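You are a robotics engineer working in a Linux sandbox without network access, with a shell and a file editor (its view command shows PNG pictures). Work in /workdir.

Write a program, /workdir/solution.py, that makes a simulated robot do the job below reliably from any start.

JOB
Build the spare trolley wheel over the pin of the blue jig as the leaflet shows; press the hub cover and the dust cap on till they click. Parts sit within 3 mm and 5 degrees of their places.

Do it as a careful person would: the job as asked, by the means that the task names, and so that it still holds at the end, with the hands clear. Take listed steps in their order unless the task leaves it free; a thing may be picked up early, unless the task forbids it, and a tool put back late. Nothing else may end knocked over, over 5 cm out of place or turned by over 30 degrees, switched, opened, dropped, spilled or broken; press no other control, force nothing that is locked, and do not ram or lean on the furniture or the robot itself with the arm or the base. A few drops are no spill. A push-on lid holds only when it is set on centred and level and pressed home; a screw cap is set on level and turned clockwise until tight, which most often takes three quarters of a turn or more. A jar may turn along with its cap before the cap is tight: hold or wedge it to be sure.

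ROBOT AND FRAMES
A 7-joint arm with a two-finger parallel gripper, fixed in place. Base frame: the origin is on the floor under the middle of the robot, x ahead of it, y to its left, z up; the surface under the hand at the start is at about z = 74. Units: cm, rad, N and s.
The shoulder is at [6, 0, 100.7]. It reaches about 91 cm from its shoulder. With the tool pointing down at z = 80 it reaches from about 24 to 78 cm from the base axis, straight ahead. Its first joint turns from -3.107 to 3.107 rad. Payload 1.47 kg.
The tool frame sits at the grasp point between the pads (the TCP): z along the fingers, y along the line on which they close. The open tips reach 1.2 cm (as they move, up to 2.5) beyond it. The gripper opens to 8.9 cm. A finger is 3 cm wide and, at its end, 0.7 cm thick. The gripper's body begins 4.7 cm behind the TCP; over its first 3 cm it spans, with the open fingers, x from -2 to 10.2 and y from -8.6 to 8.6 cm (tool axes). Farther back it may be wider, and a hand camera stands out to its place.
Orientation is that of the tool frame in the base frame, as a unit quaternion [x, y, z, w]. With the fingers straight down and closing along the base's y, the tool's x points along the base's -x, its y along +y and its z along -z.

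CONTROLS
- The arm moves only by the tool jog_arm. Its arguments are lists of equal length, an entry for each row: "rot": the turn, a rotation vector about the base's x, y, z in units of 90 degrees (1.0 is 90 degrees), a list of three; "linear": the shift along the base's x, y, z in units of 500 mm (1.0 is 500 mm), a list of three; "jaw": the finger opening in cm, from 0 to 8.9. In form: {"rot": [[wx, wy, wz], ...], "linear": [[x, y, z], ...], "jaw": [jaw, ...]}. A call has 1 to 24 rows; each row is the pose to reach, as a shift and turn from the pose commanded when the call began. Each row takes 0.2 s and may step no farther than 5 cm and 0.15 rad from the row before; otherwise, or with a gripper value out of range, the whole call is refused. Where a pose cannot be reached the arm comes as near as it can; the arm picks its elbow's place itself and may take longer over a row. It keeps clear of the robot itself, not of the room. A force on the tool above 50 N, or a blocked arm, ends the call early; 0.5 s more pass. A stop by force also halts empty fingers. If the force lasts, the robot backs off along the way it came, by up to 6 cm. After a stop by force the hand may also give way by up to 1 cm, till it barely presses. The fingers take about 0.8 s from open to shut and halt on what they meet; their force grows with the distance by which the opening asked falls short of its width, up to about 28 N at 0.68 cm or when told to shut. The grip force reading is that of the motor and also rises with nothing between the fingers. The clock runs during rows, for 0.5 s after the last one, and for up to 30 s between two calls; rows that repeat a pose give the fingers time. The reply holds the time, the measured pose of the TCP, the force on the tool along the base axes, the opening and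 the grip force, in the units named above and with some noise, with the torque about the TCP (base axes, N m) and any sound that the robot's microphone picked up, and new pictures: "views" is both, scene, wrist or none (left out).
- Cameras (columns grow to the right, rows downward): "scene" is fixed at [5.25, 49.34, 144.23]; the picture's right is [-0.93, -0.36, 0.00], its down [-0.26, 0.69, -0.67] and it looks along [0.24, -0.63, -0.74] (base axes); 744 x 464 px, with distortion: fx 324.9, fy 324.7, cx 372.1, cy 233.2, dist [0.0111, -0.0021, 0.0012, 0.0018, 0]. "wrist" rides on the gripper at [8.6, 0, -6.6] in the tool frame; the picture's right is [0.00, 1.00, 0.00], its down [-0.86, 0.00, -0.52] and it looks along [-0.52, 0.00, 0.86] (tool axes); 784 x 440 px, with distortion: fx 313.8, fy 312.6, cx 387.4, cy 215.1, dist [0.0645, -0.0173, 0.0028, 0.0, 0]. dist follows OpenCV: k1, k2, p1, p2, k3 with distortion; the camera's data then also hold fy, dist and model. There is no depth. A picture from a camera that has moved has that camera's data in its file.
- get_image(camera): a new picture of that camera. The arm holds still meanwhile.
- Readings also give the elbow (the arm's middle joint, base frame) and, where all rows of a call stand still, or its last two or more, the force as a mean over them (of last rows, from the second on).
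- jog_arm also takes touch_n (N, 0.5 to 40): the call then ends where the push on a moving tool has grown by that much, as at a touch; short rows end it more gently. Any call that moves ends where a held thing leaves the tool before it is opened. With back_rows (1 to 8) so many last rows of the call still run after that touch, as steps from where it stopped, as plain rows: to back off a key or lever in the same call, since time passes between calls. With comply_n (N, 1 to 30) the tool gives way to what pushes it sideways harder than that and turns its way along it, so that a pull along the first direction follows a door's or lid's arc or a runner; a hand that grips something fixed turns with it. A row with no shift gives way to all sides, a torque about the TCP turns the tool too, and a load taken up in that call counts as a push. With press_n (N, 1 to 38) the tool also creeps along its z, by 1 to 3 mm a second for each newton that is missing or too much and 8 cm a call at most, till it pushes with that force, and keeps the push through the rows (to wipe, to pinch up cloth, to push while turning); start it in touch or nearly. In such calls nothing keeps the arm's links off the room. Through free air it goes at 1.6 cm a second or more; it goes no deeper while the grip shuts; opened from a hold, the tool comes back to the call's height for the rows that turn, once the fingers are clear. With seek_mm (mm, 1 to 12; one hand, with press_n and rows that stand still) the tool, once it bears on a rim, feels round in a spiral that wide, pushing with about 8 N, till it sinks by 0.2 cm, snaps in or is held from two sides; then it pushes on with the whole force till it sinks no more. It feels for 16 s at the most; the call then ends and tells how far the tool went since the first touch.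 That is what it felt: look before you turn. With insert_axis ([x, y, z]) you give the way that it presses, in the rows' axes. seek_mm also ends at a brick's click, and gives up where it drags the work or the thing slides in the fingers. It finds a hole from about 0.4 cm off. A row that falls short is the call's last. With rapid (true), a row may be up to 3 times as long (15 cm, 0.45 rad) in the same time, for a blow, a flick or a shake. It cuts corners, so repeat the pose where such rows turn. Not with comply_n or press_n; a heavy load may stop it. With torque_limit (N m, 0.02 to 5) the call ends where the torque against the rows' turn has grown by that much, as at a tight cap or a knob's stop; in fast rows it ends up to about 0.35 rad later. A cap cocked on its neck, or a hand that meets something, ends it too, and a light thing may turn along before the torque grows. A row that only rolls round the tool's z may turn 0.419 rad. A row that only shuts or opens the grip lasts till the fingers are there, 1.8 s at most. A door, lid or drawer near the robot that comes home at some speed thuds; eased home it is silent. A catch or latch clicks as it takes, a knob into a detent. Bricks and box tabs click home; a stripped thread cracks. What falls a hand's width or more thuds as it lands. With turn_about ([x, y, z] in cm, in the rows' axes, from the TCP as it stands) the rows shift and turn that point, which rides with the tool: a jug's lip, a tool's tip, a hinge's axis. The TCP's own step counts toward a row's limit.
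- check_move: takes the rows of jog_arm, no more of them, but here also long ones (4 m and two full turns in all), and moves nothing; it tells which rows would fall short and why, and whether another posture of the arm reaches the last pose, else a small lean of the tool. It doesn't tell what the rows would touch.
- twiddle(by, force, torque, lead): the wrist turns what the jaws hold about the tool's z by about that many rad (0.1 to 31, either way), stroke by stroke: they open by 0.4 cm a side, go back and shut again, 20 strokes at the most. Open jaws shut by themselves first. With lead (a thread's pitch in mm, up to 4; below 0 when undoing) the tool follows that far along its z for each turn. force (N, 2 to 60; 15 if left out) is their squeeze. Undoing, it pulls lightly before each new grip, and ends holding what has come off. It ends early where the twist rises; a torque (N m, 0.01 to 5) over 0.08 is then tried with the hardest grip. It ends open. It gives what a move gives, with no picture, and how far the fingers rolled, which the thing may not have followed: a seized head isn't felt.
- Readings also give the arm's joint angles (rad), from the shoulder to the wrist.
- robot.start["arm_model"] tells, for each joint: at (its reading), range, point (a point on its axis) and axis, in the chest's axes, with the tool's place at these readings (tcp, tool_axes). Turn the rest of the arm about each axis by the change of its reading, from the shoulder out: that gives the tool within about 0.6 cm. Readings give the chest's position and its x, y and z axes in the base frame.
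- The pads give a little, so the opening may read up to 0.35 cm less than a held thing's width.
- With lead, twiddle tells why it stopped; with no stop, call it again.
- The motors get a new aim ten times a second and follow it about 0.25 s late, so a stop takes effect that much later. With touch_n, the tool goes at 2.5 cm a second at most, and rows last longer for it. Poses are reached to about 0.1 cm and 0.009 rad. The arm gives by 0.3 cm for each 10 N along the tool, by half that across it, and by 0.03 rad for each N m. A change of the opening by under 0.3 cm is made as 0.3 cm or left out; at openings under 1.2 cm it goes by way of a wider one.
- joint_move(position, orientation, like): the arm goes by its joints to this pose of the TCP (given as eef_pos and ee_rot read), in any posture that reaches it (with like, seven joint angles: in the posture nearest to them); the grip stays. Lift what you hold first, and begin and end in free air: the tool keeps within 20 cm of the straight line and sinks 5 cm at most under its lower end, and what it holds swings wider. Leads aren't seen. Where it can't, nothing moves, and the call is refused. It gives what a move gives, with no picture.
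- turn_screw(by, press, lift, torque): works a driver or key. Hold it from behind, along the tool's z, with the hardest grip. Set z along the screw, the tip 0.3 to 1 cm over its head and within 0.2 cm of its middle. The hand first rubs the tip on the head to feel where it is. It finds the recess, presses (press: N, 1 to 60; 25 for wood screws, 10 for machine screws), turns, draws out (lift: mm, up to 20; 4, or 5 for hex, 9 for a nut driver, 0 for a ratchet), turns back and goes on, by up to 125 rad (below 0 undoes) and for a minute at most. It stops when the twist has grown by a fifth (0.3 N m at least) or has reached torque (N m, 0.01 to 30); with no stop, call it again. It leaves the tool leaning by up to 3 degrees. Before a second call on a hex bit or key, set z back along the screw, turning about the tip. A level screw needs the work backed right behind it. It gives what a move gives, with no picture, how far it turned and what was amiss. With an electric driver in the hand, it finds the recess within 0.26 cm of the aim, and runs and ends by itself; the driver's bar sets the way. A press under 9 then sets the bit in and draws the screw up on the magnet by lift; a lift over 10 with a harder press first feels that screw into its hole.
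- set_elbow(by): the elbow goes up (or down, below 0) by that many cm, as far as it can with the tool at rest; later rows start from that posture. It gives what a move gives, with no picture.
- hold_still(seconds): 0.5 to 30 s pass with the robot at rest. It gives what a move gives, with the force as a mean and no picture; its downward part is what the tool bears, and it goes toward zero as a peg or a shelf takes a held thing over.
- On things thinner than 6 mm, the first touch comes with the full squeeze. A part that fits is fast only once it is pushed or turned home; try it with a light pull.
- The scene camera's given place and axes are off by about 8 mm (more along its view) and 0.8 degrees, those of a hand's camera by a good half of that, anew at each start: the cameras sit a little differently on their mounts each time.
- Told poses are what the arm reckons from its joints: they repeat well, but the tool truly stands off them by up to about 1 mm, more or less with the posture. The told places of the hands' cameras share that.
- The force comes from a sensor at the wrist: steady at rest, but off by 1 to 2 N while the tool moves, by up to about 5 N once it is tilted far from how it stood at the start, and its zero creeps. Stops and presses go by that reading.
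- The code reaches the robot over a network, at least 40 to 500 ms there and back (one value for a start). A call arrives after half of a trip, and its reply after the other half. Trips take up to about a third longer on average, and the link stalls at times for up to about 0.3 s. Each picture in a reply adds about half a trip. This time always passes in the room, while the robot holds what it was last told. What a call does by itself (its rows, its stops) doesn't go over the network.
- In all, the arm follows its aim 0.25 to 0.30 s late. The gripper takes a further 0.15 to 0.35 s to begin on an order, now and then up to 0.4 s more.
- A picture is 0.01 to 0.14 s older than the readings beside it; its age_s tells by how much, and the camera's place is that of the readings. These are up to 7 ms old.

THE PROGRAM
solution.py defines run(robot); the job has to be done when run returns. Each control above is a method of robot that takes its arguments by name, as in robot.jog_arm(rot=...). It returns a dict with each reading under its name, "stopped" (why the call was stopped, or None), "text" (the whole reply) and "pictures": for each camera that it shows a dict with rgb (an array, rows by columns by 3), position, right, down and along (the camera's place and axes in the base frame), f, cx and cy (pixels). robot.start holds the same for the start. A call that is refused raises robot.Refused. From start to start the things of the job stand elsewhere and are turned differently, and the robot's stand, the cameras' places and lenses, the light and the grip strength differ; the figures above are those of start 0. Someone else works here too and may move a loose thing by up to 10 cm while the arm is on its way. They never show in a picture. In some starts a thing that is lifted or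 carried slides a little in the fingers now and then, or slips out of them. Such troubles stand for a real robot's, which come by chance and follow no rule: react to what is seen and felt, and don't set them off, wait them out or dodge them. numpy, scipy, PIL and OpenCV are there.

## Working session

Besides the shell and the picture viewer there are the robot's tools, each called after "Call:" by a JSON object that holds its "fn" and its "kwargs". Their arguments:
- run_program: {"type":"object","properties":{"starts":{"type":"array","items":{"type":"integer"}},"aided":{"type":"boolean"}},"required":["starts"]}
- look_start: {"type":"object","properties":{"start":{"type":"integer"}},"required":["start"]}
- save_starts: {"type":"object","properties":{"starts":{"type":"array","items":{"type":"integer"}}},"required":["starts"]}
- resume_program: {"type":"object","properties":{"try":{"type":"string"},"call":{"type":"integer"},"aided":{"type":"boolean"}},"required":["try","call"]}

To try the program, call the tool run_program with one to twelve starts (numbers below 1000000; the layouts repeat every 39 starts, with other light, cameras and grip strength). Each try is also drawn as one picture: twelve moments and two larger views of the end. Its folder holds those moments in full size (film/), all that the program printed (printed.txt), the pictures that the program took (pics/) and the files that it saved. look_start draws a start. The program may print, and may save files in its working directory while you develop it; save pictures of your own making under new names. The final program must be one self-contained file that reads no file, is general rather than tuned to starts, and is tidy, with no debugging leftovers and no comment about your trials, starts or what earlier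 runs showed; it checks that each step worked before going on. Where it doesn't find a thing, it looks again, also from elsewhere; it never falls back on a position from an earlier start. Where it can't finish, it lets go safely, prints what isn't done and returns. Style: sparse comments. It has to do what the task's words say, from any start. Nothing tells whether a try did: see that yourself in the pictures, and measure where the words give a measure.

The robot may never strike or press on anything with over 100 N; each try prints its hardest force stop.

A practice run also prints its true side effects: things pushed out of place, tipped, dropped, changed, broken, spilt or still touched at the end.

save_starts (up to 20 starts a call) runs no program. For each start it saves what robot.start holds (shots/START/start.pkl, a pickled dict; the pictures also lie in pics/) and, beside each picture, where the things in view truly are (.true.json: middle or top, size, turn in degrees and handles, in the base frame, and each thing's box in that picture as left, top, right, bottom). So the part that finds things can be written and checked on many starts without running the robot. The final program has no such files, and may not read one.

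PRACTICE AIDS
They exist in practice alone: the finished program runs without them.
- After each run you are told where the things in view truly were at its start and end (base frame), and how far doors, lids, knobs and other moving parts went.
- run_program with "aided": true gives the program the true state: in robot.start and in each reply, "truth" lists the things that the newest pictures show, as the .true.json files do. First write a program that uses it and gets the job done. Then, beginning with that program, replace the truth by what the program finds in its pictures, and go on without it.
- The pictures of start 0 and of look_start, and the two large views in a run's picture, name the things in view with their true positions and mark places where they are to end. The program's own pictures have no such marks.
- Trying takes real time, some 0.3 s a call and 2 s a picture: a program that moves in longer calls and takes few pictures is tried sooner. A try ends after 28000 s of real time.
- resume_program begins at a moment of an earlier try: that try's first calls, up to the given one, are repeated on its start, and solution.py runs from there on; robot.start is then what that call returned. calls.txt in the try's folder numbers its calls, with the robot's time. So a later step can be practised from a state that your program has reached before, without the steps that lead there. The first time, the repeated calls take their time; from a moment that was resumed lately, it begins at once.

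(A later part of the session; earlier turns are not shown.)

```bash
cd /workdir && cat src/d_job.py
```

```text
PIN_TIP = TABLE + HEIGHT['jig']
# A part whose underside is higher above the jig's plate than this still rests on the sleeve's end.
PERCHED = HEIGHT['sleeve'] - 0.35
# The leaflet's order: each part with its seat above the jig's plate.
STEPS = [('sleeve', 0), ('bearing', 0), ('spacer', 1.0), ('dish', 0), ('tyre', 0.7), ('cover', 2.03), ('bearing', 3.61), ('cap', 3.65)]
CLICKS = ('cover', 'cap')
# Width between the pads, height of the fingers' lowest corner, rise of their end allowed at the part, shift sideways.
GRIP = {'sleeve': (1.2, 2.6, 0.9, 0), 'bearing': (3.2, 0.17, 0.1, 0), 'spacer': (1.8, 0.6, 0.6, 0), 'dish': (4.0, 1.2, 0.6, 0),
        'tyre': (1.75, 1.35, 0.1, 5.28), 'cover': (4.4, 1.72, 0.1, 0), 'cap': (5.07, 0.2, 0.2, 0),
        'upturned dish': (3.76, 2.6, 0.05, 0), 'upturned cover': (0.5, 1.6, 0.1, 4.25), 'upturned cap': (5.07, 0.2, 0.2, 0)}
# For turning a part over: the hand's lean as it grips, its lean as it lets go, and the TCP's height then.
OVERTURN = {'upturned dish': (-0.7, 1.25, 3.2), 'upturned cover': (-0.7, 1.25, 3.2), 'upturned cap': (1.0, -1.15, 7.4)}
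# For pressing a part home: the opening, the height of the face that the finger tips bear on, and the most force.
PRESS = {'bearing': (1.7, 1.0, 38), 'dish': (2.4, 3.0, 30), 'tyre': (OPEN, 2.46, 30), 'cover': (5.2, 1.58, 42), 'cap': (2.4, 1.32, 42)}
# Views of the jig for the camera's calibration: the tool's turn, and its place from the jig in its own axes.
CALIBRATION = [(0, (0, 0, -24)), (0, (-7, 0, -11)), (-1.3, (0, 0, -11)), (0, (-2, 10, -11)), (0, (-2, -10, -11)),
               (1.3, (0, 0, -11)), (0, (4, 0, -11))]


class Stuck(Exception):
    pass


def clearance(place, axes, opening, points):
    """Least distance from the hand to these points; below 0 where one lies inside it."""
    q, half, tip = (points - place) @ axes, opening / 2, tip_reach(opening)
    q[:, 1] = abs(q[:, 1])
    boxes = [((-1.5, half - 0.5, -5), (1.5, half + 0.7, tip)), ((-1.5, half, -5), (1.5, half + 1.3, tip - 1.9)),
             ((-1.7, half - 1.2, -8), (1.7, half + 2.9, tip - 4.3)), ((-2, half - 2.4, -8), (2, half + 4.5, tip - 5.6)),
             ((-2, -9, -20), (10.2, 4.6, -4.7)), ((-4.5, -9, -30), (4.5, 4.5, -7.7))]
    gaps = np.array([np.maximum(low - q, q - high) for low, high in boxes])
    return (np.linalg.norm(np.maximum(gaps, 0), axis=-1) + np.minimum(gaps.max(-1), 0)).min(initial=99)


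def by_ends(part, axes):
    return abs(part.axis @ axes[:, 1]) > 0.8


def grip_width(part, axes):
    return HEIGHT[part.kind] if by_ends(part, axes) else GRIP[part.kind][0]


def grip_place(part, axes, side):
    width, low, rise, shift = GRIP[part.kind]
    if by_ends(part, axes):
        return part.middle + UP * (0.2 - RADIUS[part.kind]) - axes @ [1.15 * side, 0, tip_reach(HEIGHT[part.kind])]
    if part.lying:
        end = part.middle + part.axis * np.sign(part.axis[:2] @ axes[:2, 0]) * (HEIGHT[part.kind] / 2 - 0.4)
        return end + UP * (0.17 - RADIUS[part.kind]) - axes @ [1.5, 0, tip_reach(width)]
    slope = axes[:, 0] @ part.axis
    inset = min(1.5, rise / (abs(slope) + 1e-6))
    return part.base + part.axis * (low + inset * abs(slope)) - axes @ [(inset - 1.5) * np.sign(slope), side * shift, tip_reach(width)]


def grip_choices(part, tries, wedged):
    """Ways to hold the tool to a part, each with a cost that changes from try to try."""
    bearing = bearing_of(part.middle)
    if part.lying:
        # Leaning back here lets the hand stand the tube up without getting down to the table.
        for way in (part.axis, -part.axis):
            spin = np.angle((way[0] + 1j * way[1]) * np.exp(-1j * bearing))
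            for lean in (-0.45, -0.35, -0.25, -0.15):
                cost = lean + 3 * way[2] + (0.1, 0.1, -0.2)[tries % 3] * abs(spin)
                yield cost, attitude(bearing + np.clip(spin, -2.9, 2.9), lean), 1
            # A tube that lies against something is taken by its ends and laid in the open first.
            spin = np.angle(1j * np.exp(1j * spin))
            for side in (0, 1, -1):
                cost = 0.6 - 2 * wedged + 0.1 * abs(spin) - 0.1 * (side == tries % 3 - 1)
                yield cost, attitude(bearing + np.clip(spin, -2.9, 2.9)), side
        return
    # Leaning adds reach.
    needed_lean = (flat_distance(part.base, SHOULDER) - 66) / 30
    liked_spin = (0, 0, 0.9, 0.9, -0.9, -0.9)[tries % 6]
    tipped = turn(unit(np.cross(UP, part.axis)) * part.tilt)
    for spin in np.arange(-11, 12) * 0.2 if part.tilt > 0.3 else np.arange(-8, 9) * 0.2:
        for side in (1, -1) if GRIP[part.kind][3] else (1,):
            if part.kind in OVERTURN and part.tilt < 0.2 and abs(spin) > 0.9:
                yield -0.1 * abs(spin) - 0.3, tipped @ attitude(bearing + spin, OVERTURN[part.kind][0]), side
            for lean in np.arange(17) * 0.05:
                axes = tipped @ attitude(bearing + spin, lean)
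                cost = lean + 2 * max(0, needed_lean - lean) + 0.1 * abs(spin - liked_spin)
                cost += 3 * max(0, -axes[2, 0] - 0.15) + max(0, abs(axes[2, 1]) - 0.3) + 9 * max(0, axes[2, 2] + 0.53)
                yield cost, axes, side


class Job:
    def __init__(self, robot):
        self.arm = Arm(robot)
        self.stack, self.loose, self.tops, self.undone = [], [], [], []
        self.held, self.fall, self.wedged, self.spin, self.tries = None, None, False, 0.0, 0
        self.leaflets = np.zeros((0, 3))

    @property
    def pin(self):
        return self.stack[0].base

    @property
    def outward(self):
        return unit((self.pin - SHOULDER) * [1, 1, 0])

    @property
    def guard(self):
        """Once things are not where they were, the empty hand moves so that a touch stops it."""
        return {'touch_n': 10} if self.tries else {}

    def travel(self, place, axes, above=PIN_TIP + 6, **options):
        """Up, across and down."""
        arm = self.arm
        level = max(above, min(arm.place[2], place[2]))
        way = [(np.r_[arm.place[:2], max(level, arm.place[2])], arm.axes), (np.r_[place[:2], max(level, place[2])], axes), (place, axes)]
        return all(arm.go(p, a, **options) for p, a in way if np.linalg.norm(p - arm.place) + np.linalg.norm(a - arm.axes) > 1e-3)

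    def rise(self, height=PIN_TIP + 5):
        for _ in range(3):
            if self.arm.place[2] < height - 0.1:
                self.arm.go(np.r_[self.arm.place[:2], height], step=1.5)

    def overview(self, bearing, distance=57, height=31):
        place = np.array([SHOULDER[0] + distance * np.cos(bearing), distance * np.sin(bearing), TABLE + height])
        if self.arm.swung:
            self.travel(place, attitude(bearing, 0.5))
        if self.arm.twisted or not self.arm.swung:
            self.arm.swing(place, attitude(bearing, 0.5))
        return self.arm.look()

    def find_jig(self):
        arm = self.arm
        for bearing in (0.3, -0.25, 0.8, -0.8, 0.05, 1.3, -1.3):
            jig = TopView(self.overview(bearing)).spots('jig')[0]
            log('jig', show(jig))  #DEV
            if jig.match < 0.3:
                continue
            views = [self.overview(bearing_of(jig.base))]
            for spin, offset in CALIBRATION:
                axes = attitude(bearing_of(jig.base) + spin)
                arm.go(jig.base + axes @ offset, axes)
                views.append(arm.look())
            correction, jig = calibrate(views, jig)
            log('cal', correction * [1, 1, 1, 100, 100, 100], show(jig))  #DEV
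            if jig.match > 0.7:
                arm.correction, self.stack = correction, [jig]
                return
        raise Stuck('the blue jig was not found')

    def spots(self, top, kind):
        found = top.spots(kind)
        if self.tries and kind in TUBES:
            found += top.lying_spots(kind, self.stack[0])
        for other in ('upturned ' + kind, 'stray ' + kind):
            if self.tries and other in RINGS:
                found += [Body(kind, spot.base, match=spot.match) for spot in top.spots(other)]
        return [spot for spot in found if spot.match > 0.2 and (0 if spot.lying else 3) < flat_distance(spot.middle, self.pin) < 45
                and flat_distance(spot.middle, SHOULDER) < 90]

    def survey(self, kinds, looks):
        """Lists where loose parts of these kinds seem to lie."""
        self.tops = [TopView(self.overview(bearing_of(self.pin) + spin, distance)) for spin, distance in looks]
        found = [spot for top in self.tops for kind in kinds for spot in self.spots(top, kind)]
        self.loose = [part for part in self.loose if part.kind not in kinds]
        for part in sorted(found, key=lambda part: -part.match):
            if all(flat_distance(part.middle, other.middle) > (3 if other.kind == part.kind else 2) for other in self.loose):
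                self.loose.append(part)
        log('loose', *[f'{p.kind} {p.base[:2].round()} {p.match:.2f};' for p in self.loose])  #DEV

    def neighbours(self, part):
        return [other for other in self.loose if other.match > 0.4 and flat_distance(other.middle, part.middle) > 2]

    def plan_grip(self, part):
        """The way to hold the tool that is in reach, keeps clear of the other things and leans least."""
        points = np.vstack([body.outline(part.base + UP * 9)[0] for body in self.stack + self.neighbours(part)] +
                           [self.leaflets[np.linalg.norm(self.leaflets - part.base, axis=1) < 22]])
        options = []
        for cost, axes, side in grip_choices(part, self.tries, self.wedged):
            place = grip_place(part, axes, side)
            gap = clearance(place, axes, grip_width(part, axes) + 1.6, points)
            cost += max(0, 1.5 - spare_reach(place, axes)) + max(0, 1.2 - gap) + 1.5 * (part.lying and gap < 0)
            options.append((cost, axes, side))
        return min(options, key=lambda option: option[0])[1:]

    def close_look(self, guess):
        """Looks for the part from just above where it should be."""
        upright = Body(guess.kind, np.r_[guess.middle[:2], guess.base[2]])
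        axes, side = self.plan_grip(upright)
        place = grip_place(upright, axes, side) + UP * 10
        for _ in range(15):
            if min(clearance(place - back * self.outward, axes, OPEN, self.leaflets) for back in (0, 10)) < 1:
                place = place + 0.5 * UP - self.outward
        self.arm.jaw = OPEN
        self.travel(place, axes, **self.guard)
        view, found = self.arm.look(), []
        for spot in self.spots(TopView(view), guess.kind):
            part = locate(view, spot, 0.4, self.stack)
            if self.tries and guess.kind not in TUBES:
                askew = locate_askew(view, spot, self.stack)
                part = askew if askew.match > max(part.match + 0.15, 0.4) else part
                part = either_way(part, lambda kind: locate(view, Body(kind, spot.base), 0.6, self.stack))
            log('close', round(spot.match, 2), show(part))  #DEV
            doubt = max(0, 1 - spot.match - part.match)
            if part.match > 0.25 and doubt < 0.28:
                found.append((flat_distance(part.middle, guess.middle) + 40 * doubt, part))
        found = [part for _, part in sorted(found, key=lambda option: option[0])]
        if any(part.lying for part in found):
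            # From one side alone, a standing tube looks much like a lying one.
            self.arm.go(self.arm.place + axes[:, 1] * 8 * (-1) ** self.tries, **self.guard)
            views = [view, self.arm.look()]
            found = [best_of(locate_fallen(views, part, self.stack) if part.lying else
                             refine(views, part, (0.3, 0.3, 0.05), others=self.stack) for part in found)]
            log('fallen', show(found[0]), found[0].middle, round(np.degrees(found[0].tilt)), truth(self.arm, guess.kind, found[0]))  #DEV
        return found[0] if found else None

    def look_round(self, kind, point):
        """Looks for a flat part where it fell."""
        self.arm.jaw = OPEN
        views = [self.overview(bearing_of(point) + spin, flat_distance(point, SHOULDER) - 6, 18) for spin in (0.03, -0.15)]
        find = lambda kind: locate_dropped(views, kind, np.r_[point[:2], TABLE])
        part = either_way(find(kind), find)
        log('dropped', show(part), part.middle, round(np.degrees(part.tilt)), truth(self.arm, kind, part))  #DEV
        return part if part.match > 0.3 else None

    def seek(self, kind):
        fall, self.fall = self.fall, None
        part = self.look_round(kind, fall) if fall is not None and kind not in TUBES else None
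        if part:
            return part
        for looks in ((), ((-0.3, 49), (0.3, 49)), ((0, 42), (-0.55, 57), (0.55, 57)), ((-0.15, 64), (0.15, 64))):
            if looks:
                self.survey([kind], looks)
            guesses = [part for part in self.loose if part.kind == kind and (self.tries or part.match > 0.3)]
            for guess in sorted(guesses, key=lambda part: -part.match)[:3]:
                self.loose.remove(guess)
                part = self.close_look(guess)
                if part:
                    return part
            self.tries += 1
        raise Stuck(f'the {kind} was not found')

    def pick(self, part):
        """Grips the part and lifts it. Tells whether it is held so that it can go over the pin."""
        arm, (_, low, _, shift) = self.arm, GRIP[part.kind]
        axes, side = self.plan_grip(part)
        width, self.wedged = grip_width(part, axes), part.lying and not by_ends(part, axes)
        hover = UP * 5 if part.lying else part.axis * (HEIGHT[part.kind] - low + 1.5 + min(part.tilt, 0.3) * RADIUS[part.kind])
        arm.jaw = width + 1.6
        if not self.travel(grip_place(part, axes, side) + hover, axes, **self.guard):
            return False
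        part = locate(arm.look(), part, 0.5, self.stack, lean=0.05 if part.tilt > 0.01 else 1e-4)
        log('hover', show(part), 'lean %.2f' % np.arcsin(axes[2, 0]), truth(arm, part.kind, part))  #DEV
        place = grip_place(part, axes, side)
        if part.match < 0.22 or not arm.go(place + hover):
            return False
        arm.go(place, step=0.4, touch_n=6)
        if np.linalg.norm(arm.place - place) > (0.25 if part.lying else 0.5):
            arm.go(place + hover, step=1.5)
            return False
        arm.grip(0)
        if abs(arm.width - width) > 0.4:
            return False
        self.held = held = part.moved(arm.told[1].T, -arm.told[1].T @ arm.told[0])
        self.wedged = False
        if by_ends(part, axes):
            log('NOTE ends')  #DEV
            return False
        # The pads centre the part and set it square to their closing line.
        axis = unit(held.axis * [1, 0, 1]) * (np.sign(held.axis[0]) if part.lying else 1)
        self.held = Body(part.kind, held.middle * [1, 0, 1] + [0, side * shift, 0] - axis * HEIGHT[part.kind] / 2, axis)
        arm.go(arm.place + UP * 2, step=0.7)
        self.spin = 0.0
        if part.lying and self.holds():
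            # The hand has to lie nearly flat to stand the tube up; pointing across keeps the forearm off the table.
            self.spin = -np.copysign(1.2, bearing_of(self.pin))
            self.travel(self.pin + UP * 20, attitude(bearing_of(self.pin)))
        return self.holds()

    def holds(self):
        return self.held is not None and abs(self.arm.width - grip_width(self.held, np.eye(3))) < 0.5

    def carried(self):
        return self.held.moved(self.arm.told[1], self.arm.told[0])

    def let_go(self):
        self.held = None
        self.arm.grip(self.arm.width + 1.2)
        self.rise()
        if self.arm.twisted:
            self.overview(bearing_of(self.pin))

    def pose_for(self, point, spin=0.0):
        """The tool pose that stands the held part upright on point."""
        held = self.held
        axes = attitude(bearing_of(self.pin) + self.spin + spin, np.arctan2(held.axis[0], -held.axis[2]))
        axes = turn(np.cross(axes @ held.axis, UP)) @ axes
        return point - axes @ held.base, axes

    def sight(self):
        """Holds the part upright beside the pin and measures how it sits in the fingers."""
        back = self.outward * (min(RADIUS[self.held.kind], 4) + 1)
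        place, axes = self.pose_for(np.r_[self.pin[:2], PIN_TIP + 2] - back)
        if not (self.travel(place, axes, place[2]) and self.holds()):
            return False
        view = self.arm.look()
        guess = self.held.moved(view.tool_axes, view.tool)
        seen = locate(view, guess, 0.4, lean=0.02) if self.spin else locate_held(view, guess)
        log('sight', show(guess), '|', show(seen), seen.middle, truth(self.arm, seen.kind, seen))  #DEV
        self.held = seen.moved(view.tool_axes.T, -view.tool_axes.T @ view.tool)
        return seen.match > 0.25 or seen.kind in TUBES or self.tries > 2

    def work_down(self, pose, level_now, seat, limit, turn_above, click=False):
        """Pushes down step by step; against resistance the hand circles, and above that level it also turns."""
        arm, clicks = self.arm, self.arm.clicks
        zero = arm.rest()[2]
        arm.go(*pose(seat - 0.3, 0), step=0.25, touch_n=3)
        aim = lowest = level_now()
        spin = force = drag = idle = 0
        wanted = limit if click else 8
        for count in range(70):
            stuck = level_now() > lowest - 0.06
            drag = drag if stuck else force
            if arm.clicks > clicks if click else level_now() < seat + 0.15 and force > min(drag + 3, 0.8 * limit):
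                return True
            idle = idle + 1 if stuck and force > 0.8 * limit else 0
            wanted = min(limit, wanted + 2.5 * (stuck and force > wanted - 4))
            lowest = min(lowest, level_now())
            if idle > 6 or lowest < seat - 0.9 or 'blocked' in str(arm.reply['stopped']):
                return False
            drop = np.clip((wanted - force) / 25, -0.3, 0.35)
            turning = (0.09 if count % 28 < 14 else -0.09) * (force > 4 and lowest > turn_above)
            radius = 0.05 * idle + 0.07 * (force > 4)
            poses = []
            for k in (0.2, 0.4, 0.6, 0.8, 1, 1, 1) if radius else (0.5, 1, 1, 1):
                place, axes = pose(aim - k * drop, spin + k * turning)
                phase = 2.5 * np.pi * k + count
                poses.append((place - 0.015 * force * self.outward + radius * (k < 1) * np.array([np.cos(phase), np.sin(phase), 0]), axes))
            arm.rows(poses)
            aim, spin, force = aim - drop, spin + turning, arm.force[2] - zero
            if arm.reply['stopped']:
                aim = level_now()
        return False

    def insert(self, seat):
        """Brings the held part down over the pin and lets it go there. Tells whether that worked."""
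        arm = self.arm
        level_now = lambda: self.carried().base[2] - PLATE
        pose = lambda level, spin=0: self.pose_for(np.r_[aim, PLATE + level], spin)
        clear, threaded = PIN_TIP - PLATE + 2, HEIGHT['sleeve'] + 0.3
        for offset in (0, 0, 0.25, -0.25):
            if not self.sight():
                return False
            aim = target = (self.pin + offset * turn(UP * self.spin) @ self.outward)[:2]
            arm.go(*pose(clear))
            if arm.go(*pose(threaded), step=0.3, touch_n=3.5):
                for _ in range(3):
                    miss = target - self.carried().base[:2]
                    if np.linalg.norm(miss) > 0.035:
                        aim = aim + 0.7 * miss
                        arm.go(*pose(threaded))
                # A bearing is so close a fit that it binds at some angles.
                for spin in np.arange(7 if self.held.kind == 'bearing' else 1) * 0.12:
                    if spin:
                        log('NOTE turn', round(level_now(), 2))  #DEV
                        arm.rows([pose(threaded, spin - 0.12)] * 2 + [pose(threaded, spin)] * 2)
                    arm.go(*pose(seat - 0.3, spin), step=0.12, touch_n=3.5)
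                    if level_now() < PERCHED or not self.holds():
                        break
            log('lowered to', round(level_now(), 2))  #DEV
            if not self.holds():
                return False
            if level_now() < threaded - 0.05:
                if self.held.kind in TUBES and level_now() > seat + 0.1:
                    self.work_down(pose, level_now, seat, 10, 0)
                    log('worked to', round(level_now(), 2))  #DEV
                self.let_go()
                return True
            arm.go(*pose(clear), step=1)
        return False

    def free_spot(self, part, radius=0):
        """The nearest bare place on the table that takes the part, or at least that radius, clear of the wheel."""
        radius, options = max(radius, RADIUS[part.kind]), []
        for top in self.tops:
            points, room = top.points[::7, ::7], top.room(part)[::7, ::7] - radius
            distance = lambda point: np.linalg.norm(points - point[:2], axis=-1)
            for other in self.neighbours(part) + [Body('tyre', self.pin)]:
                room = np.minimum(room, distance(other.base) - RADIUS[other.kind] - radius)
            cost = distance(part.base) + 20 * np.maximum(3 - room, 0) + 5 * np.maximum(abs(distance(SHOULDER) - 52) - 12, 0)
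            cost += 5 * np.maximum(distance(self.pin) - 22, 0)
            best = np.unravel_index(cost.argmin(), cost.shape)
            options.append((cost[best], *points[best]))
        log('spot', np.array(min(options)))  #DEV
        return np.r_[min(options)[1:], TABLE]

    def put_down(self, spot, axes=None):
        arm = self.arm
        axes = arm.axes if axes is None else axes
        place = spot - axes @ self.held.base
        self.travel(place + UP * 10, axes, place[2] + 10)
        for touch in (3, 6):
            if self.holds() and arm.place[2] > place[2] + 1:
                arm.go(place - UP * 0.5, axes, step=0.4, touch_n=touch)
        self.let_go()

    def turn_over(self, part):
        """Grips an upturned part leaning one way, and sets it on its edge leaning the other way, so that it tips over."""
        arm, (first, last, height) = self.arm, OVERTURN[part.kind]
        self.fall = spot = self.free_spot(part, 7)
        if not self.pick(part):
            self.fall = part.middle
            return self.let_go()
        gripped, lean = arm.axes, np.arctan2(self.held.axis[0], -self.held.axis[2])
        log('NOTE flip', round(lean, 2), spot)  #DEV
        if abs(lean - first) > 0.15:
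            return self.put_down(spot)
        across = np.copysign(np.pi / 2 - 0.25 * np.sign(last), np.cross(spot - SHOULDER, gripped[:, 0])[2])
        axes = attitude(bearing_of(spot) + across, last)
        place = spot + UP * height - axes[:, 2] * [2.5, 2.5, 0]
        self.travel(place + UP * 10, axes, PIN_TIP + 9)
        arm.go(place, axes, step=0.5, touch_n=3)
        if arm.place[2] > place[2] + 2.5:
            return self.put_down(spot, gripped)
        arm.grip(arm.width + 1.0)
        arm.go(arm.place - 10 * axes[:, 2], step=0.7, touch_n=10)
        self.let_go()

    def make_room(self, kinds, radius):
        """Moves aside the loose parts that lie within radius of the pin."""
        crowds = lambda part, gap: flat_distance(part.base, self.pin) < radius + RADIUS[part.kind] + gap
        for _ in range(6):
            self.survey(kinds, ((0.2, 57), (-0.2, 57)))
            near = [self.close_look(part) for part in self.loose if part.kind in kinds and crowds(part, 1.2)]
            near = [part for part in near if part and crowds(part, 0.8)]
            if not near:
                return
            log('NOTE room', near[0].kind)  #DEV
            spot = self.free_spot(near[0])
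            if self.pick(near[0]):
                self.put_down(spot)
            else:
                self.let_go()

    def inspect(self, kind, seat, spin=0.0):
        """The part as it sits on the pin."""
        self.arm.jaw = OPEN
        self.travel(self.pin + UP * 13, attitude(bearing_of(self.pin) + spin), 0)
        view = self.arm.look()
        guess = Body(kind, np.r_[self.pin[:2], PLATE + seat])
        starts = [guess] + search(view, guess, np.arange(-0.3, 6 - seat, 0.06)[:, None] * UP, self.stack)
        part = best_of(refine([view], start, (0.05, 0.05, 0.3), 0.05, self.stack) for start in starts)
        log('inspect', show(part), 'level', round(part.base[2] - PLATE, 2), truth(self.arm, kind, part))  #DEV
        return part

    def press(self, part, seat):
        """Presses the part on with both finger tips. Tells whether it was felt or heard to go home."""
        arm = self.arm
        jaw, face, limit = PRESS[part.kind]
        above = PLATE + face + tip_reach(jaw)
        pose = lambda level, spin: (np.r_[self.pin[:2], above + level], attitude(bearing_of(self.pin) + spin))
        level_now = lambda: arm.told[0][2] - above
        arm.jaw = jaw
        arm.go(*pose(level_now(), 0))
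        arm.go(*pose(part.base[2] - PLATE + 0.8 + RADIUS[part.kind] * np.sin(part.tilt), 0), step=0.5, touch_n=5)
        done = self.work_down(pose, level_now, seat, limit, PERCHED, part.kind in CLICKS)
        log('pressed', done, round(level_now(), 2), arm.force)  #DEV
        self.rise()
        return done

    def fetch(self, kind, seat):
        """Brings a part of that kind onto the pin. Tells whether it seems to be there."""
        log('STEP', kind, self.tries); checkpoint(self)  #DEV
        part = self.seek(kind)
        if part.kind == kind and self.pick(part) and self.insert(seat):
            return True
        self.loose = [other for other in self.loose if other.kind != kind]
        if part.kind != kind:
            self.turn_over(part)
        elif self.holds():
            self.loose.append(Body(kind, self.free_spot(part, 5 * part.lying)))
            self.put_down(self.loose[-1].base)
        elif self.held:
            self.fall = self.carried().middle
            self.loose.append(Body(kind, np.r_[self.fall[:2], TABLE]))
            log('NOTE SLIP', self.carried().base)  #DEV
            self.let_go()
            return flat_distance(self.loose[-1].base, self.pin) < 2 and self.inspect(kind, seat).match > 0.45
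        else:
            self.let_go()
        return False

    def settle(self, kind, seat):
        """Sees that the part is down on its seat, and helps it there. Tells whether it is on the pin at all."""
        pressed = False
        for spin in (0, 0, 0.7, -0.7, 0.3):
            part = self.inspect(kind, seat, spin)
            seen, gap = part.match > 0.25, part.base[2] - PLATE - seat
            down = seen and part.tilt < 0.15 and -0.6 < gap < (0.4 if pressed or kind in CLICKS else 0.22)
            if (down or not seen) if pressed else (down and kind not in CLICKS):
                return True
            if kind in PRESS and part.tilt < 0.2 and (gap < 0.7 or kind not in CLICKS):
                pressed = self.press(part, seat)
            elif seen:
                log('NOTE regrip')  #DEV
                if not (self.pick(part) and self.insert(seat)):
                    if self.holds():
                        raise Stuck(f'the {kind} could not be set straight')
                    self.let_go()
        if down:
            self.undone.append(f'the {kind} was not heard to click')
        elif seen:
            raise Stuck(f'the {kind} is not down on its seat')
        return seen

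    def build(self):
        self.find_jig()
        self.survey(list(dict(STEPS)), ((0.25, 57), (-0.25, 57)))
        self.leaflets = np.reshape([point for top in self.tops for point in top.leaflets()], (-1, 3))
        for kind, seat in STEPS:
            self.fall, self.tries = None, 0
            if kind == 'dish':
                self.make_room(['tyre', 'cover', 'bearing', 'cap'], RADIUS['dish'])
            if kind == 'tyre':
                self.make_room(['cover', 'bearing', 'cap'], RADIUS['tyre'])
            while not (self.fetch(kind, seat) and self.settle(kind, seat)):
                self.tries += 1
                if self.tries > 14:
                    raise Stuck(f'the {kind} could not be put on the pin')
            self.stack.append(Body(kind, np.r_[self.pin[:2], PLATE + seat]))

    def withdraw(self):
        if self.holds():
            self.rise()
            self.put_down(self.free_spot(self.carried()))
        self.let_go()
        self.rise(TABLE + 25)


def run(robot):
    robot = Counted(robot)  #DEV
    job = Job(robot)
    for action in (job.build, job.withdraw):
        try:
            action()
        except (Stuck, robot.Refused) as trouble:
            job.undone.append(str(trouble))
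    job.undone += [f'the {kind} is not fitted' for kind, _ in STEPS[max(len(job.stack) - 1, 0):]]
    print('Not done: ' + '; '.join(job.undone) if job.undone else 'The wheel is built.')
```

```bash
cd /workdir && cat src/a_vision.py
```

```text
"""Builds the spare trolley wheel over the pin of the blue jig. Units: cm, rad, N."""
from functools import cached_property

import cv2
import numpy as np
from scipy.optimize import least_squares
from scipy.signal import fftconvolve
from scipy.spatial.transform import Rotation

UP = np.array([0.0, 0.0, 1.0])

# Half sections (radius, height) of the round things; a trailing 0 marks a corner that shows no clear edge.
SECTION = {
    'jig': [(0, 0, 0), (3.59, 0), (3.59, 1.12), (3.5, 1.2, 0), (0.4, 1.2), (0.4, 6.25, 0), (0.175, 7.0), (0, 7.0, 0)],
    'sleeve': [(0.43, 0, 0), (0.6, 0), (0.6, 5.03), (0.56, 5.08, 0), (0.43, 5.06)],
    'bearing': [(0.63, 0.08, 0), (1.6, 0.05), (1.6, 0.92, 0), (1.53, 1), (1.3, 0.99), (0.9, 0.99), (0.71, 1), (0.63, 0.9, 0)],
    'spacer': [(0.64, 0, 0), (0.9, 0.02), (0.9, 2.52), (0.85, 2.57, 0), (0.64, 2.53)],
    'dish': [(1.64, 0, 0), (2.2, 0, 0), (2.2, 0.42, 0), (4.95, 0.42), (4.95, 0.7), (4.5, 0.7), (4.5, 1.82), (4.31, 2),
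             (4.09, 2), (4.09, 0.71), (2, 0.7), (2, 2.86), (1.85, 3.01), (0.97, 3.01), (0.97, 1.1), (1.64, 1, 0)],
    'tyre': [(4.68, 0, 0), (5.6, 0, 0), (6.06, 0.31), (6.26, 1.23), (6.05, 2.15), (5.6, 2.46), (4.7, 2.46),
             (4.555, 2.3), (4.555, 0.12)],
    'cover': [(4.1, 0, 0), (4.45, 0, 0), (4.45, 1.2, 0), (4.93, 1.2), (4.94, 1.47), (4.85, 1.58, 0), (2.2, 1.58),
              (2.2, 2.51), (2.09, 2.6), (1.76, 2.6), (1.64, 2.49), (1.64, 1.58), (0.97, 1.57), (0.97, 1.2), (4.1, 1.2, 0)],
    'cap': [(2.25, 0, 0), (2.53, 0.03), (2.535, 1.19), (2.43, 1.31, 0), (0.66, 1.32), (0.66, 1.1), (2.25, 1.1, 0)],
    'upturned dish': [(0.97, 0, 0), (2, 0, 0), (4.5, 1, 0), (4.95, 2.3), (4.95, 2.56), (1.88, 2.56), (1.88, 3), (1.64, 3),
                      (1.64, 2), (0.97, 2)],
    'upturned cover': [(0.97, 0, 0), (2.2, 0, 0), (4.94, 1.1, 0), (4.93, 1.4), (4.45, 1.4, 0), (4.45, 2.6), (4.1, 2.6),
                       (4.1, 1.4, 0), (0.97, 1.4)],
    'upturned cap': [(0.66, 0, 0), (2.53, 0, 0), (2.53, 1.3), (2.25, 1.32), (2.25, 0.2), (0.7, 0.2)],
}
UPTURNED = {kind: 'upturned ' + kind for kind in ('dish', 'cover', 'cap')}
CELL = 0.02


def unit(v):
    return v / (np.linalg.norm(v, axis=-1, keepdims=True) + 1e-12)


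def turn(vector):
    return Rotation.from_rotvec(vector).as_matrix()


def cross_axes(axis):
    a = unit(np.cross([0, 1, 0] if abs(axis[1]) < 0.8 else [1, 0, 0], axis))
    return a, np.cross(axis, a)


def angle_between(a, b):
    return float(np.arccos(np.clip(np.dot(a, b), -1, 1)))


def flat_distance(a, b):
    return float(np.linalg.norm((a - b)[:2]))


def tip_reach(opening):
    """How far the finger tips stand beyond the TCP; they move on an arc."""
    return np.sqrt(5.5 ** 2 - (opening / 2 - 0.9) ** 2) - 3.0


def solid_mask(section):
    mask = np.zeros((450, 350), np.uint8)
    corners = np.array([(p[0], p[1] + 0.5) for p in section]) / CELL
    cv2.fillPoly(mask, [np.round(corners * 16).astype(np.int32)], 1, shift=4)
    return cv2.erode(mask, np.ones((3, 3))) > 0


SOLID = {kind: solid_mask(section) for kind, section in SECTION.items()}
RADIUS = {kind: max(p[0] for p in section) for kind, section in SECTION.items()}
HEIGHT = {kind: max(p[1] for p in section) for kind, section in SECTION.items()}


class Body:
    """A round thing: the middle of its underside and its axis, with how well a picture bore it out."""

    def __init__(self, kind, base, axis=UP, match=0.0):
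        self.kind, self.base, self.axis, self.match = kind, np.array(base, float), unit(np.array(axis, float)), match

    @property
    def middle(self):
        return self.base + self.axis * HEIGHT[self.kind] / 2

    @property
    def tilt(self):
        return angle_between(self.axis, UP)

    @property
    def lying(self):
        return self.tilt > 1.1

    def moved(self, rotation, shift):
        return Body(self.kind, rotation @ self.base + shift, rotation @ self.axis, self.match)

    def turned(self, spin, pivot):
        return self.moved(turn(spin), pivot - turn(spin) @ pivot)

    def hides(self, points, eye):
        way = unit(eye - points)
        reach = np.hypot(RADIUS[self.kind], HEIGHT[self.kind] / 2)
        nearest = ((self.middle - points) * way).sum(1)
        close = np.linalg.norm(points + way * nearest[:, None] - self.middle, axis=1) < reach
        steps = np.maximum(nearest[close] - reach, 0.04)[:, None] + np.arange(0, 2 * reach, 0.07)
        q = (points[close] - self.base)[:, None] + way[close, None] * steps[..., None]
        z = q @ self.axis
        r = np.sqrt(np.maximum((q * q).sum(-1) - z * z, 0))
        rows = np.clip(np.round((z + 0.5) / CELL), 0, 449).astype(int)
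        columns = np.minimum(np.round(r / CELL), 349).astype(int)
        hidden = np.zeros(len(points), bool)
        hidden[close] = SOLID[self.kind][rows, columns].any(1)
        return hidden

    def outline(self, eye):
        """Points and tangents of the rims and of the side outlines as seen from eye."""
        a, b = cross_axes(self.axis)
        section = SECTION[self.kind]
        points, tangents = [], []
        for corner in section:
            if len(corner) == 2:
                t = np.linspace(0, 2 * np.pi, int(16 + 14 * corner[0]), endpoint=False)[:, None]
                points.append(self.base + self.axis * corner[1] + corner[0] * (np.cos(t) * a + np.sin(t) * b))
                tangents.append(np.cos(t) * b - np.sin(t) * a)
        sideways = eye - self.base - self.axis * ((eye - self.base) @ self.axis)
        for low, high in zip(section, section[1:]):
            if high[1] - low[1] > 0.8 and abs(high[0] - low[0]) < 0.02 and np.linalg.norm(sideways) > 1.5 * low[0] + 1:
                c = low[0] / np.linalg.norm(sideways)
                z = np.arange(low[1] + 0.2, high[1] - 0.1, 0.2)[:, None]
                for side in (-1, 1):
                    out = c * unit(sideways) + side * np.sqrt(1 - c * c) * np.cross(self.axis, unit(sideways))
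                    points.append(self.base + self.axis * z + low[0] * out)
                    tangents.append(np.tile(self.axis, (len(z), 1)))
        return np.vstack(points), np.vstack(tangents)


class View:
    """A picture of the hand camera, with the camera's corrected pose and the tool's pose."""

    def __init__(self, picture, mount, correction, opening):
        self.lens = {key: picture[key] for key in ('f', 'fy', 'cx', 'cy', 'dist')}
        u, _, vt = np.linalg.svd(np.array([picture['right'], picture['down'], picture['along']]).T)
        self.told_axes, self.told_eye = u @ vt, np.array(picture['position'], float)
        self.tool_axes = self.told_axes @ mount[0].T
        self.tool = self.told_eye - self.tool_axes @ mount[1]
        self.opening = opening
        self.rgb = cv2.GaussianBlur(picture['rgb'].astype(np.float32), (0, 0), 0.6)
        self.tone = np.sqrt(self.rgb + 4) * 16
        self.grey = np.zeros(3, np.float32)
        colours = self.colour(self.rgb[::6, ::6]).reshape(-1, 3)
        self.grey = np.median(colours[(abs(colours[:, :2]) < 0.17).all(1) & (colours[:, 2] > np.log(55))], 0)
        self.correct(correction)

    def colour(self, rgb):
        red, green, blue = np.moveaxis(np.log(rgb + 5), -1, 0)
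        return np.stack([red - green, blue - green, green], -1) - self.grey

    def correct(self, correction):
        self.eye = self.told_eye + self.told_axes @ correction[:3]
        self.axes = self.told_axes @ turn(correction[3:6])

    def project(self, points):
        q = (points - self.eye) @ self.axes
        depth = np.maximum(q[..., 2], 1e-3)
        x, y = q[..., 0] / depth, q[..., 1] / depth
        r2 = np.minimum(x * x + y * y, 3)
        k1, k2, p1, p2, k3 = self.lens['dist']
        gain = 1 + r2 * (k1 + r2 * (k2 + r2 * k3))
        u = x * gain + 2 * p1 * x * y + p2 * (r2 + 2 * x * x)
        v = y * gain + 2 * p2 * x * y + p1 * (r2 + 2 * y * y)
        return np.stack([self.lens['f'] * u + self.lens['cx'], self.lens['fy'] * v + self.lens['cy']], -1)

    @staticmethod
    def sample(image, pixels):
        flat = np.clip(pixels.reshape(-1, 2), -9, 9999).astype(np.float32)
        grid = np.resize(flat, (-(-len(flat) // 1000), 1000, 2))
        values = cv2.remap(image, grid, None, cv2.INTER_LINEAR, borderMode=cv2.BORDER_REPLICATE)
        return values.reshape((-1,) + image.shape[2:])[:len(flat)].reshape(pixels.shape[:-1] + image.shape[2:])

    def shows(self, points, margin=0.06):
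        """Which points lie in the picture and not behind a finger."""
        pixels = self.project(points)
        seen = (pixels > 4).all(-1) & (pixels < np.array(self.rgb.shape[1::-1]) - 5).all(-1)
        eye = (self.eye - self.tool) @ self.tool_axes
        ray = (points - self.eye) @ self.tool_axes + 1e-9
        half, tip = self.opening / 2, tip_reach(self.opening)
        for side in (-1, 1):
            for depth, thick, start in ((1.55, 0.7, 0), (1.55, 1.25, 1.9), (1.7, 2.9, 4.3), (1.7, 4.5, 5.6)):
                low = np.array([-depth, min(side * half, side * (half + thick)), -9]) - margin
                high = np.array([depth, max(side * half, side * (half + thick)), tip - start]) + margin
                a, b = (low - eye) / ray, (high - eye) / ray
                enter, leave = np.minimum(a, b).max(-1), np.maximum(a, b).min(-1)
                seen &= ~((enter < leave) & (enter < 1) & (leave > 0))
        return seen

    def outline(self, body, others=()):
        points, tangents = body.outline(self.eye)
        keep = self.shows(points)
        for solid in (body, *others):
            keep[keep] = ~solid.hides(points[keep], self.eye)
        points, tangents = points[keep], tangents[keep]
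        along = unit(self.project(points + 0.01 * tangents) - self.project(points))
        return points, np.stack([along[:, 1], -along[:, 0]], -1)

    def edges(self, pixels, normals, span):
        """Offset along each normal to the likeliest edge within span pixels, and its contrast."""
        steps = np.arange(-np.ceil(span) - 1, np.ceil(span) + 1.01, 0.25)
        line = pixels[:, None] + normals[:, None] * steps[:, None]
        along = np.stack([-normals[:, 1], normals[:, 0]], -1)[:, None]
        tone = sum(self.sample(self.tone, line + k * along) for k in (-1.2, 0, 1.2)) / 3
        slope, steps = np.linalg.norm(tone[:, 4:] - tone[:, :-4], axis=-1), steps[3:-3]
        inner = slope[:, 1:-1]
        peaks = inner * (inner > slope[:, :-2]) * (inner >= slope[:, 2:])
        k = (peaks * np.exp(-0.5 * (steps / span) ** 2)).argmax(1)
        n = np.arange(len(k))
        before, top, after = slope[n, k], slope[n, k + 1], slope[n, k + 2]
        return steps[k] + 0.25 * np.clip(0.5 * (before - after) / (before - 2 * top + after - 1e-9), -0.5, 0.5), peaks[n, k]

    @cached_property
    def slopes(self):
        tone = cv2.GaussianBlur(self.tone, (0, 0), 1.0)
        return cv2.Sobel(tone, -1, 1, 0) / 8, cv2.Sobel(tone, -1, 0, 1) / 8


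def edge_weight(contrast):
    return np.clip((contrast - 2) / 10, 0, 1)


def refine(views, guess, spread, lean=1e-4, others=(), spans=(3, 2, 1.3, 1, 1)):
    """Fits a body's outline to the edges. spread (matrix or per axis) and lean say how far it may be from guess."""
    spread = np.diag(spread) if np.ndim(spread) == 1 else spread
    spin = np.reshape(lean, (-1, 1)) * np.array(cross_axes(guess.axis))
    body, state = guess, np.zeros(5)
    for span in spans:
        rows, misses, weights = [], [], []
        for view in views:
            points, normals = view.outline(body, others)
            if len(points) < 8:
                continue
            pixels = view.project(points)
            offset, contrast = view.edges(pixels, normals, span)
            # The last move swells the outline: blur makes small things look larger or smaller, not nearer.
            swell = 0.015 * unit(np.cross(body.axis, np.cross(points - body.base, body.axis)))
            moves = [*spread, *(np.cross(w, points - body.middle) for w in spin), swell]
            rows.append(np.stack([((view.project(points + 1e-3 * m) - pixels) * normals).sum(1) * 1e3 for m in moves], 1))
            misses.append(offset)
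            weights.append(edge_weight(contrast))
        if not rows:
            return Body(guess.kind, guess.base, guess.axis)
        rows, misses, weights = np.vstack(rows), np.concatenate(misses), np.concatenate(weights)
        step = np.zeros(6)
        for scale in (0.6, 0.4, 0.3, 0.3):
            w = 2 * weights / (1 + ((misses - rows @ step) / (scale * span)) ** 2) ** 2
            step = np.linalg.solve(rows.T @ (rows * w[:, None]) + np.eye(6), rows.T @ (w * misses) - np.r_[state, 0])
        state = state + step[:5]
        axis = turn(state[3:] @ spin) @ guess.axis
        match = float(np.mean(weights * np.exp(-0.5 * ((misses - rows @ step) / 0.45) ** 2)))
        body = Body(guess.kind, guess.middle + state[:3] @ spread - axis * HEIGHT[guess.kind] / 2, axis, match)
    return body


def search(view, guess, shifts, others=(), count=3):
    """The few shifts of guess that lay its outline best on the picture's edges."""
    points, normals = view.outline(guess, others)
    if len(points) < 8:
        return [Body(guess.kind, guess.base, guess.axis)]
    thin = slice(None, None, max(1, len(points) // 110))
    points, normals = points[thin], normals[thin]
    pixels = view.project(points[None] + shifts[:, None])
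    du, dv = (view.sample(slope, pixels) for slope in view.slopes)
    across = np.linalg.norm(du * normals[:, :1] + dv * normals[:, 1:], axis=-1)
    along = np.linalg.norm(dv * normals[:, :1] - du * normals[:, 1:], axis=-1)
    score = np.sqrt(np.clip(across - along, 0, 15)).mean(1)
    found = []
    for _ in range(count):
        best = shifts[score.argmax()]
        found.append(Body(guess.kind, guess.base + best, guess.axis, score.max()))
        score[np.linalg.norm(shifts - best, axis=1) < 0.25] = -1
    return found


def shift_grid(first, second, step):
    counts = [2 * int(np.linalg.norm(v) / step) + 1 for v in (first, second)]
    i, j = np.meshgrid(*[np.linspace(-1, 1, n) * (n > 1) for n in counts])
    return i.reshape(-1, 1) * first + j.reshape(-1, 1) * second


def best_of(bodies):
    return max(bodies, key=lambda body: body.match)


def locate(view, guess, within, others=(), rise=0.05, lean=1e-4):
    """Finds a body that is at about the height of guess and within that many cm of it."""
    step = max(np.linalg.norm(guess.base - view.eye) / view.lens['f'] * 1.3, within / 25)
    starts = search(view, guess, shift_grid(np.array([within, 0, 0]), np.array([0, within, 0]), step), others)
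    lean = (0.15, 1e-4) if guess.lying else lean
    return best_of(refine([view], start, (0.3, 0.3, rise), lean, others, (2, 1.3, 1, 1)) for start in starts)


def locate_askew(view, guess, others):
    """Finds a body that has come to rest with one side on something else."""
    radius, starts = RADIUS[guess.kind], []
    shifts = shift_grid(np.array([0.8, 0, 0]), np.array([0, 0.8, 0]), 0.08)
    for angle in np.arange(12) * np.pi / 6:
        way = np.array([np.cos(angle), np.sin(angle), 0])
        for lift in (0.5, 1.0, 1.6):
            tipped = guess.turned(np.cross(way, UP) * lift / 2 / radius, guess.base - radius * way)
            starts += search(view, tipped, shifts, others, 1)
    starts.sort(key=lambda body: -body.match)
    return best_of(refine([view], start, (0.3, 0.3, 0.15), 0.05, others) for start in starts[:4])


def locate_fallen(views, guess, others):
    """Finds a lying tube from two views; either end, or both, may rest on something."""
    ends, starts = [guess.base, 2 * guess.middle - guess.base], []
    rays = [(views[0].eye - end) / (views[0].eye - end)[2] for end in ends]
    for lifts in ((0, 0), (0, 1.4), (1.4, 0), (1.2, 1.2)):
        first, second = (end + lift * ray for end, lift, ray in zip(ends, lifts, rays))
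        axis = unit(second - first)
        body = Body(guess.kind, (first + second - axis * HEIGHT[guess.kind]) / 2, axis)
        starts += search(views[1], body, shift_grid(np.array([0.4, 0, 0]), np.array([0, 0.4, 0]), 0.06), others, 2)
    best = best_of(refine(views, start, (0.3, 0.3, 0.1), 0.1, others, (4, 3, 2, 1.3, 1, 1)) for start in starts)
    level = Body(best.kind, np.r_[best.base[:2], guess.middle[2]], best.axis * [1, 1, 0], best.match)
    return level if abs(best.axis[2]) < 0.12 and abs(best.middle[2] - level.middle[2]) < 0.3 else best


def locate_held(view, guess):
    """Finds a gripped body, which may have slid between the pads and tipped about their closing line."""
    across = view.tool_axes[:, 1]
    ahead = np.cross(UP, across)
    spread = np.array([0.05 * ahead, 0.05 * across, 0.15 * UP])
    fit = lambda start: refine([view], start, spread, 0.04, (), (2, 1.3, 1, 1))
    tipped = [guess.turned(across * angle, view.tool + 2 * view.tool_axes[:, 2]) for angle in np.arange(-0.6, 0.61, 0.06)]
    best = fit(guess)
    for sideways, margin in ((0.07, 0.05), (0.7, 0.08)):
        shifts = shift_grid(ahead * sideways, UP * 1.0, 0.06) - UP * 0.5
        starts = sorted((search(view, body, shifts, count=1)[0] for body in tipped), key=lambda body: -body.match)
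        slid = fit(best_of(fit(start) for start in starts[:4]))
        if slid.match > best.match + margin:
            best = slid
    return best
```

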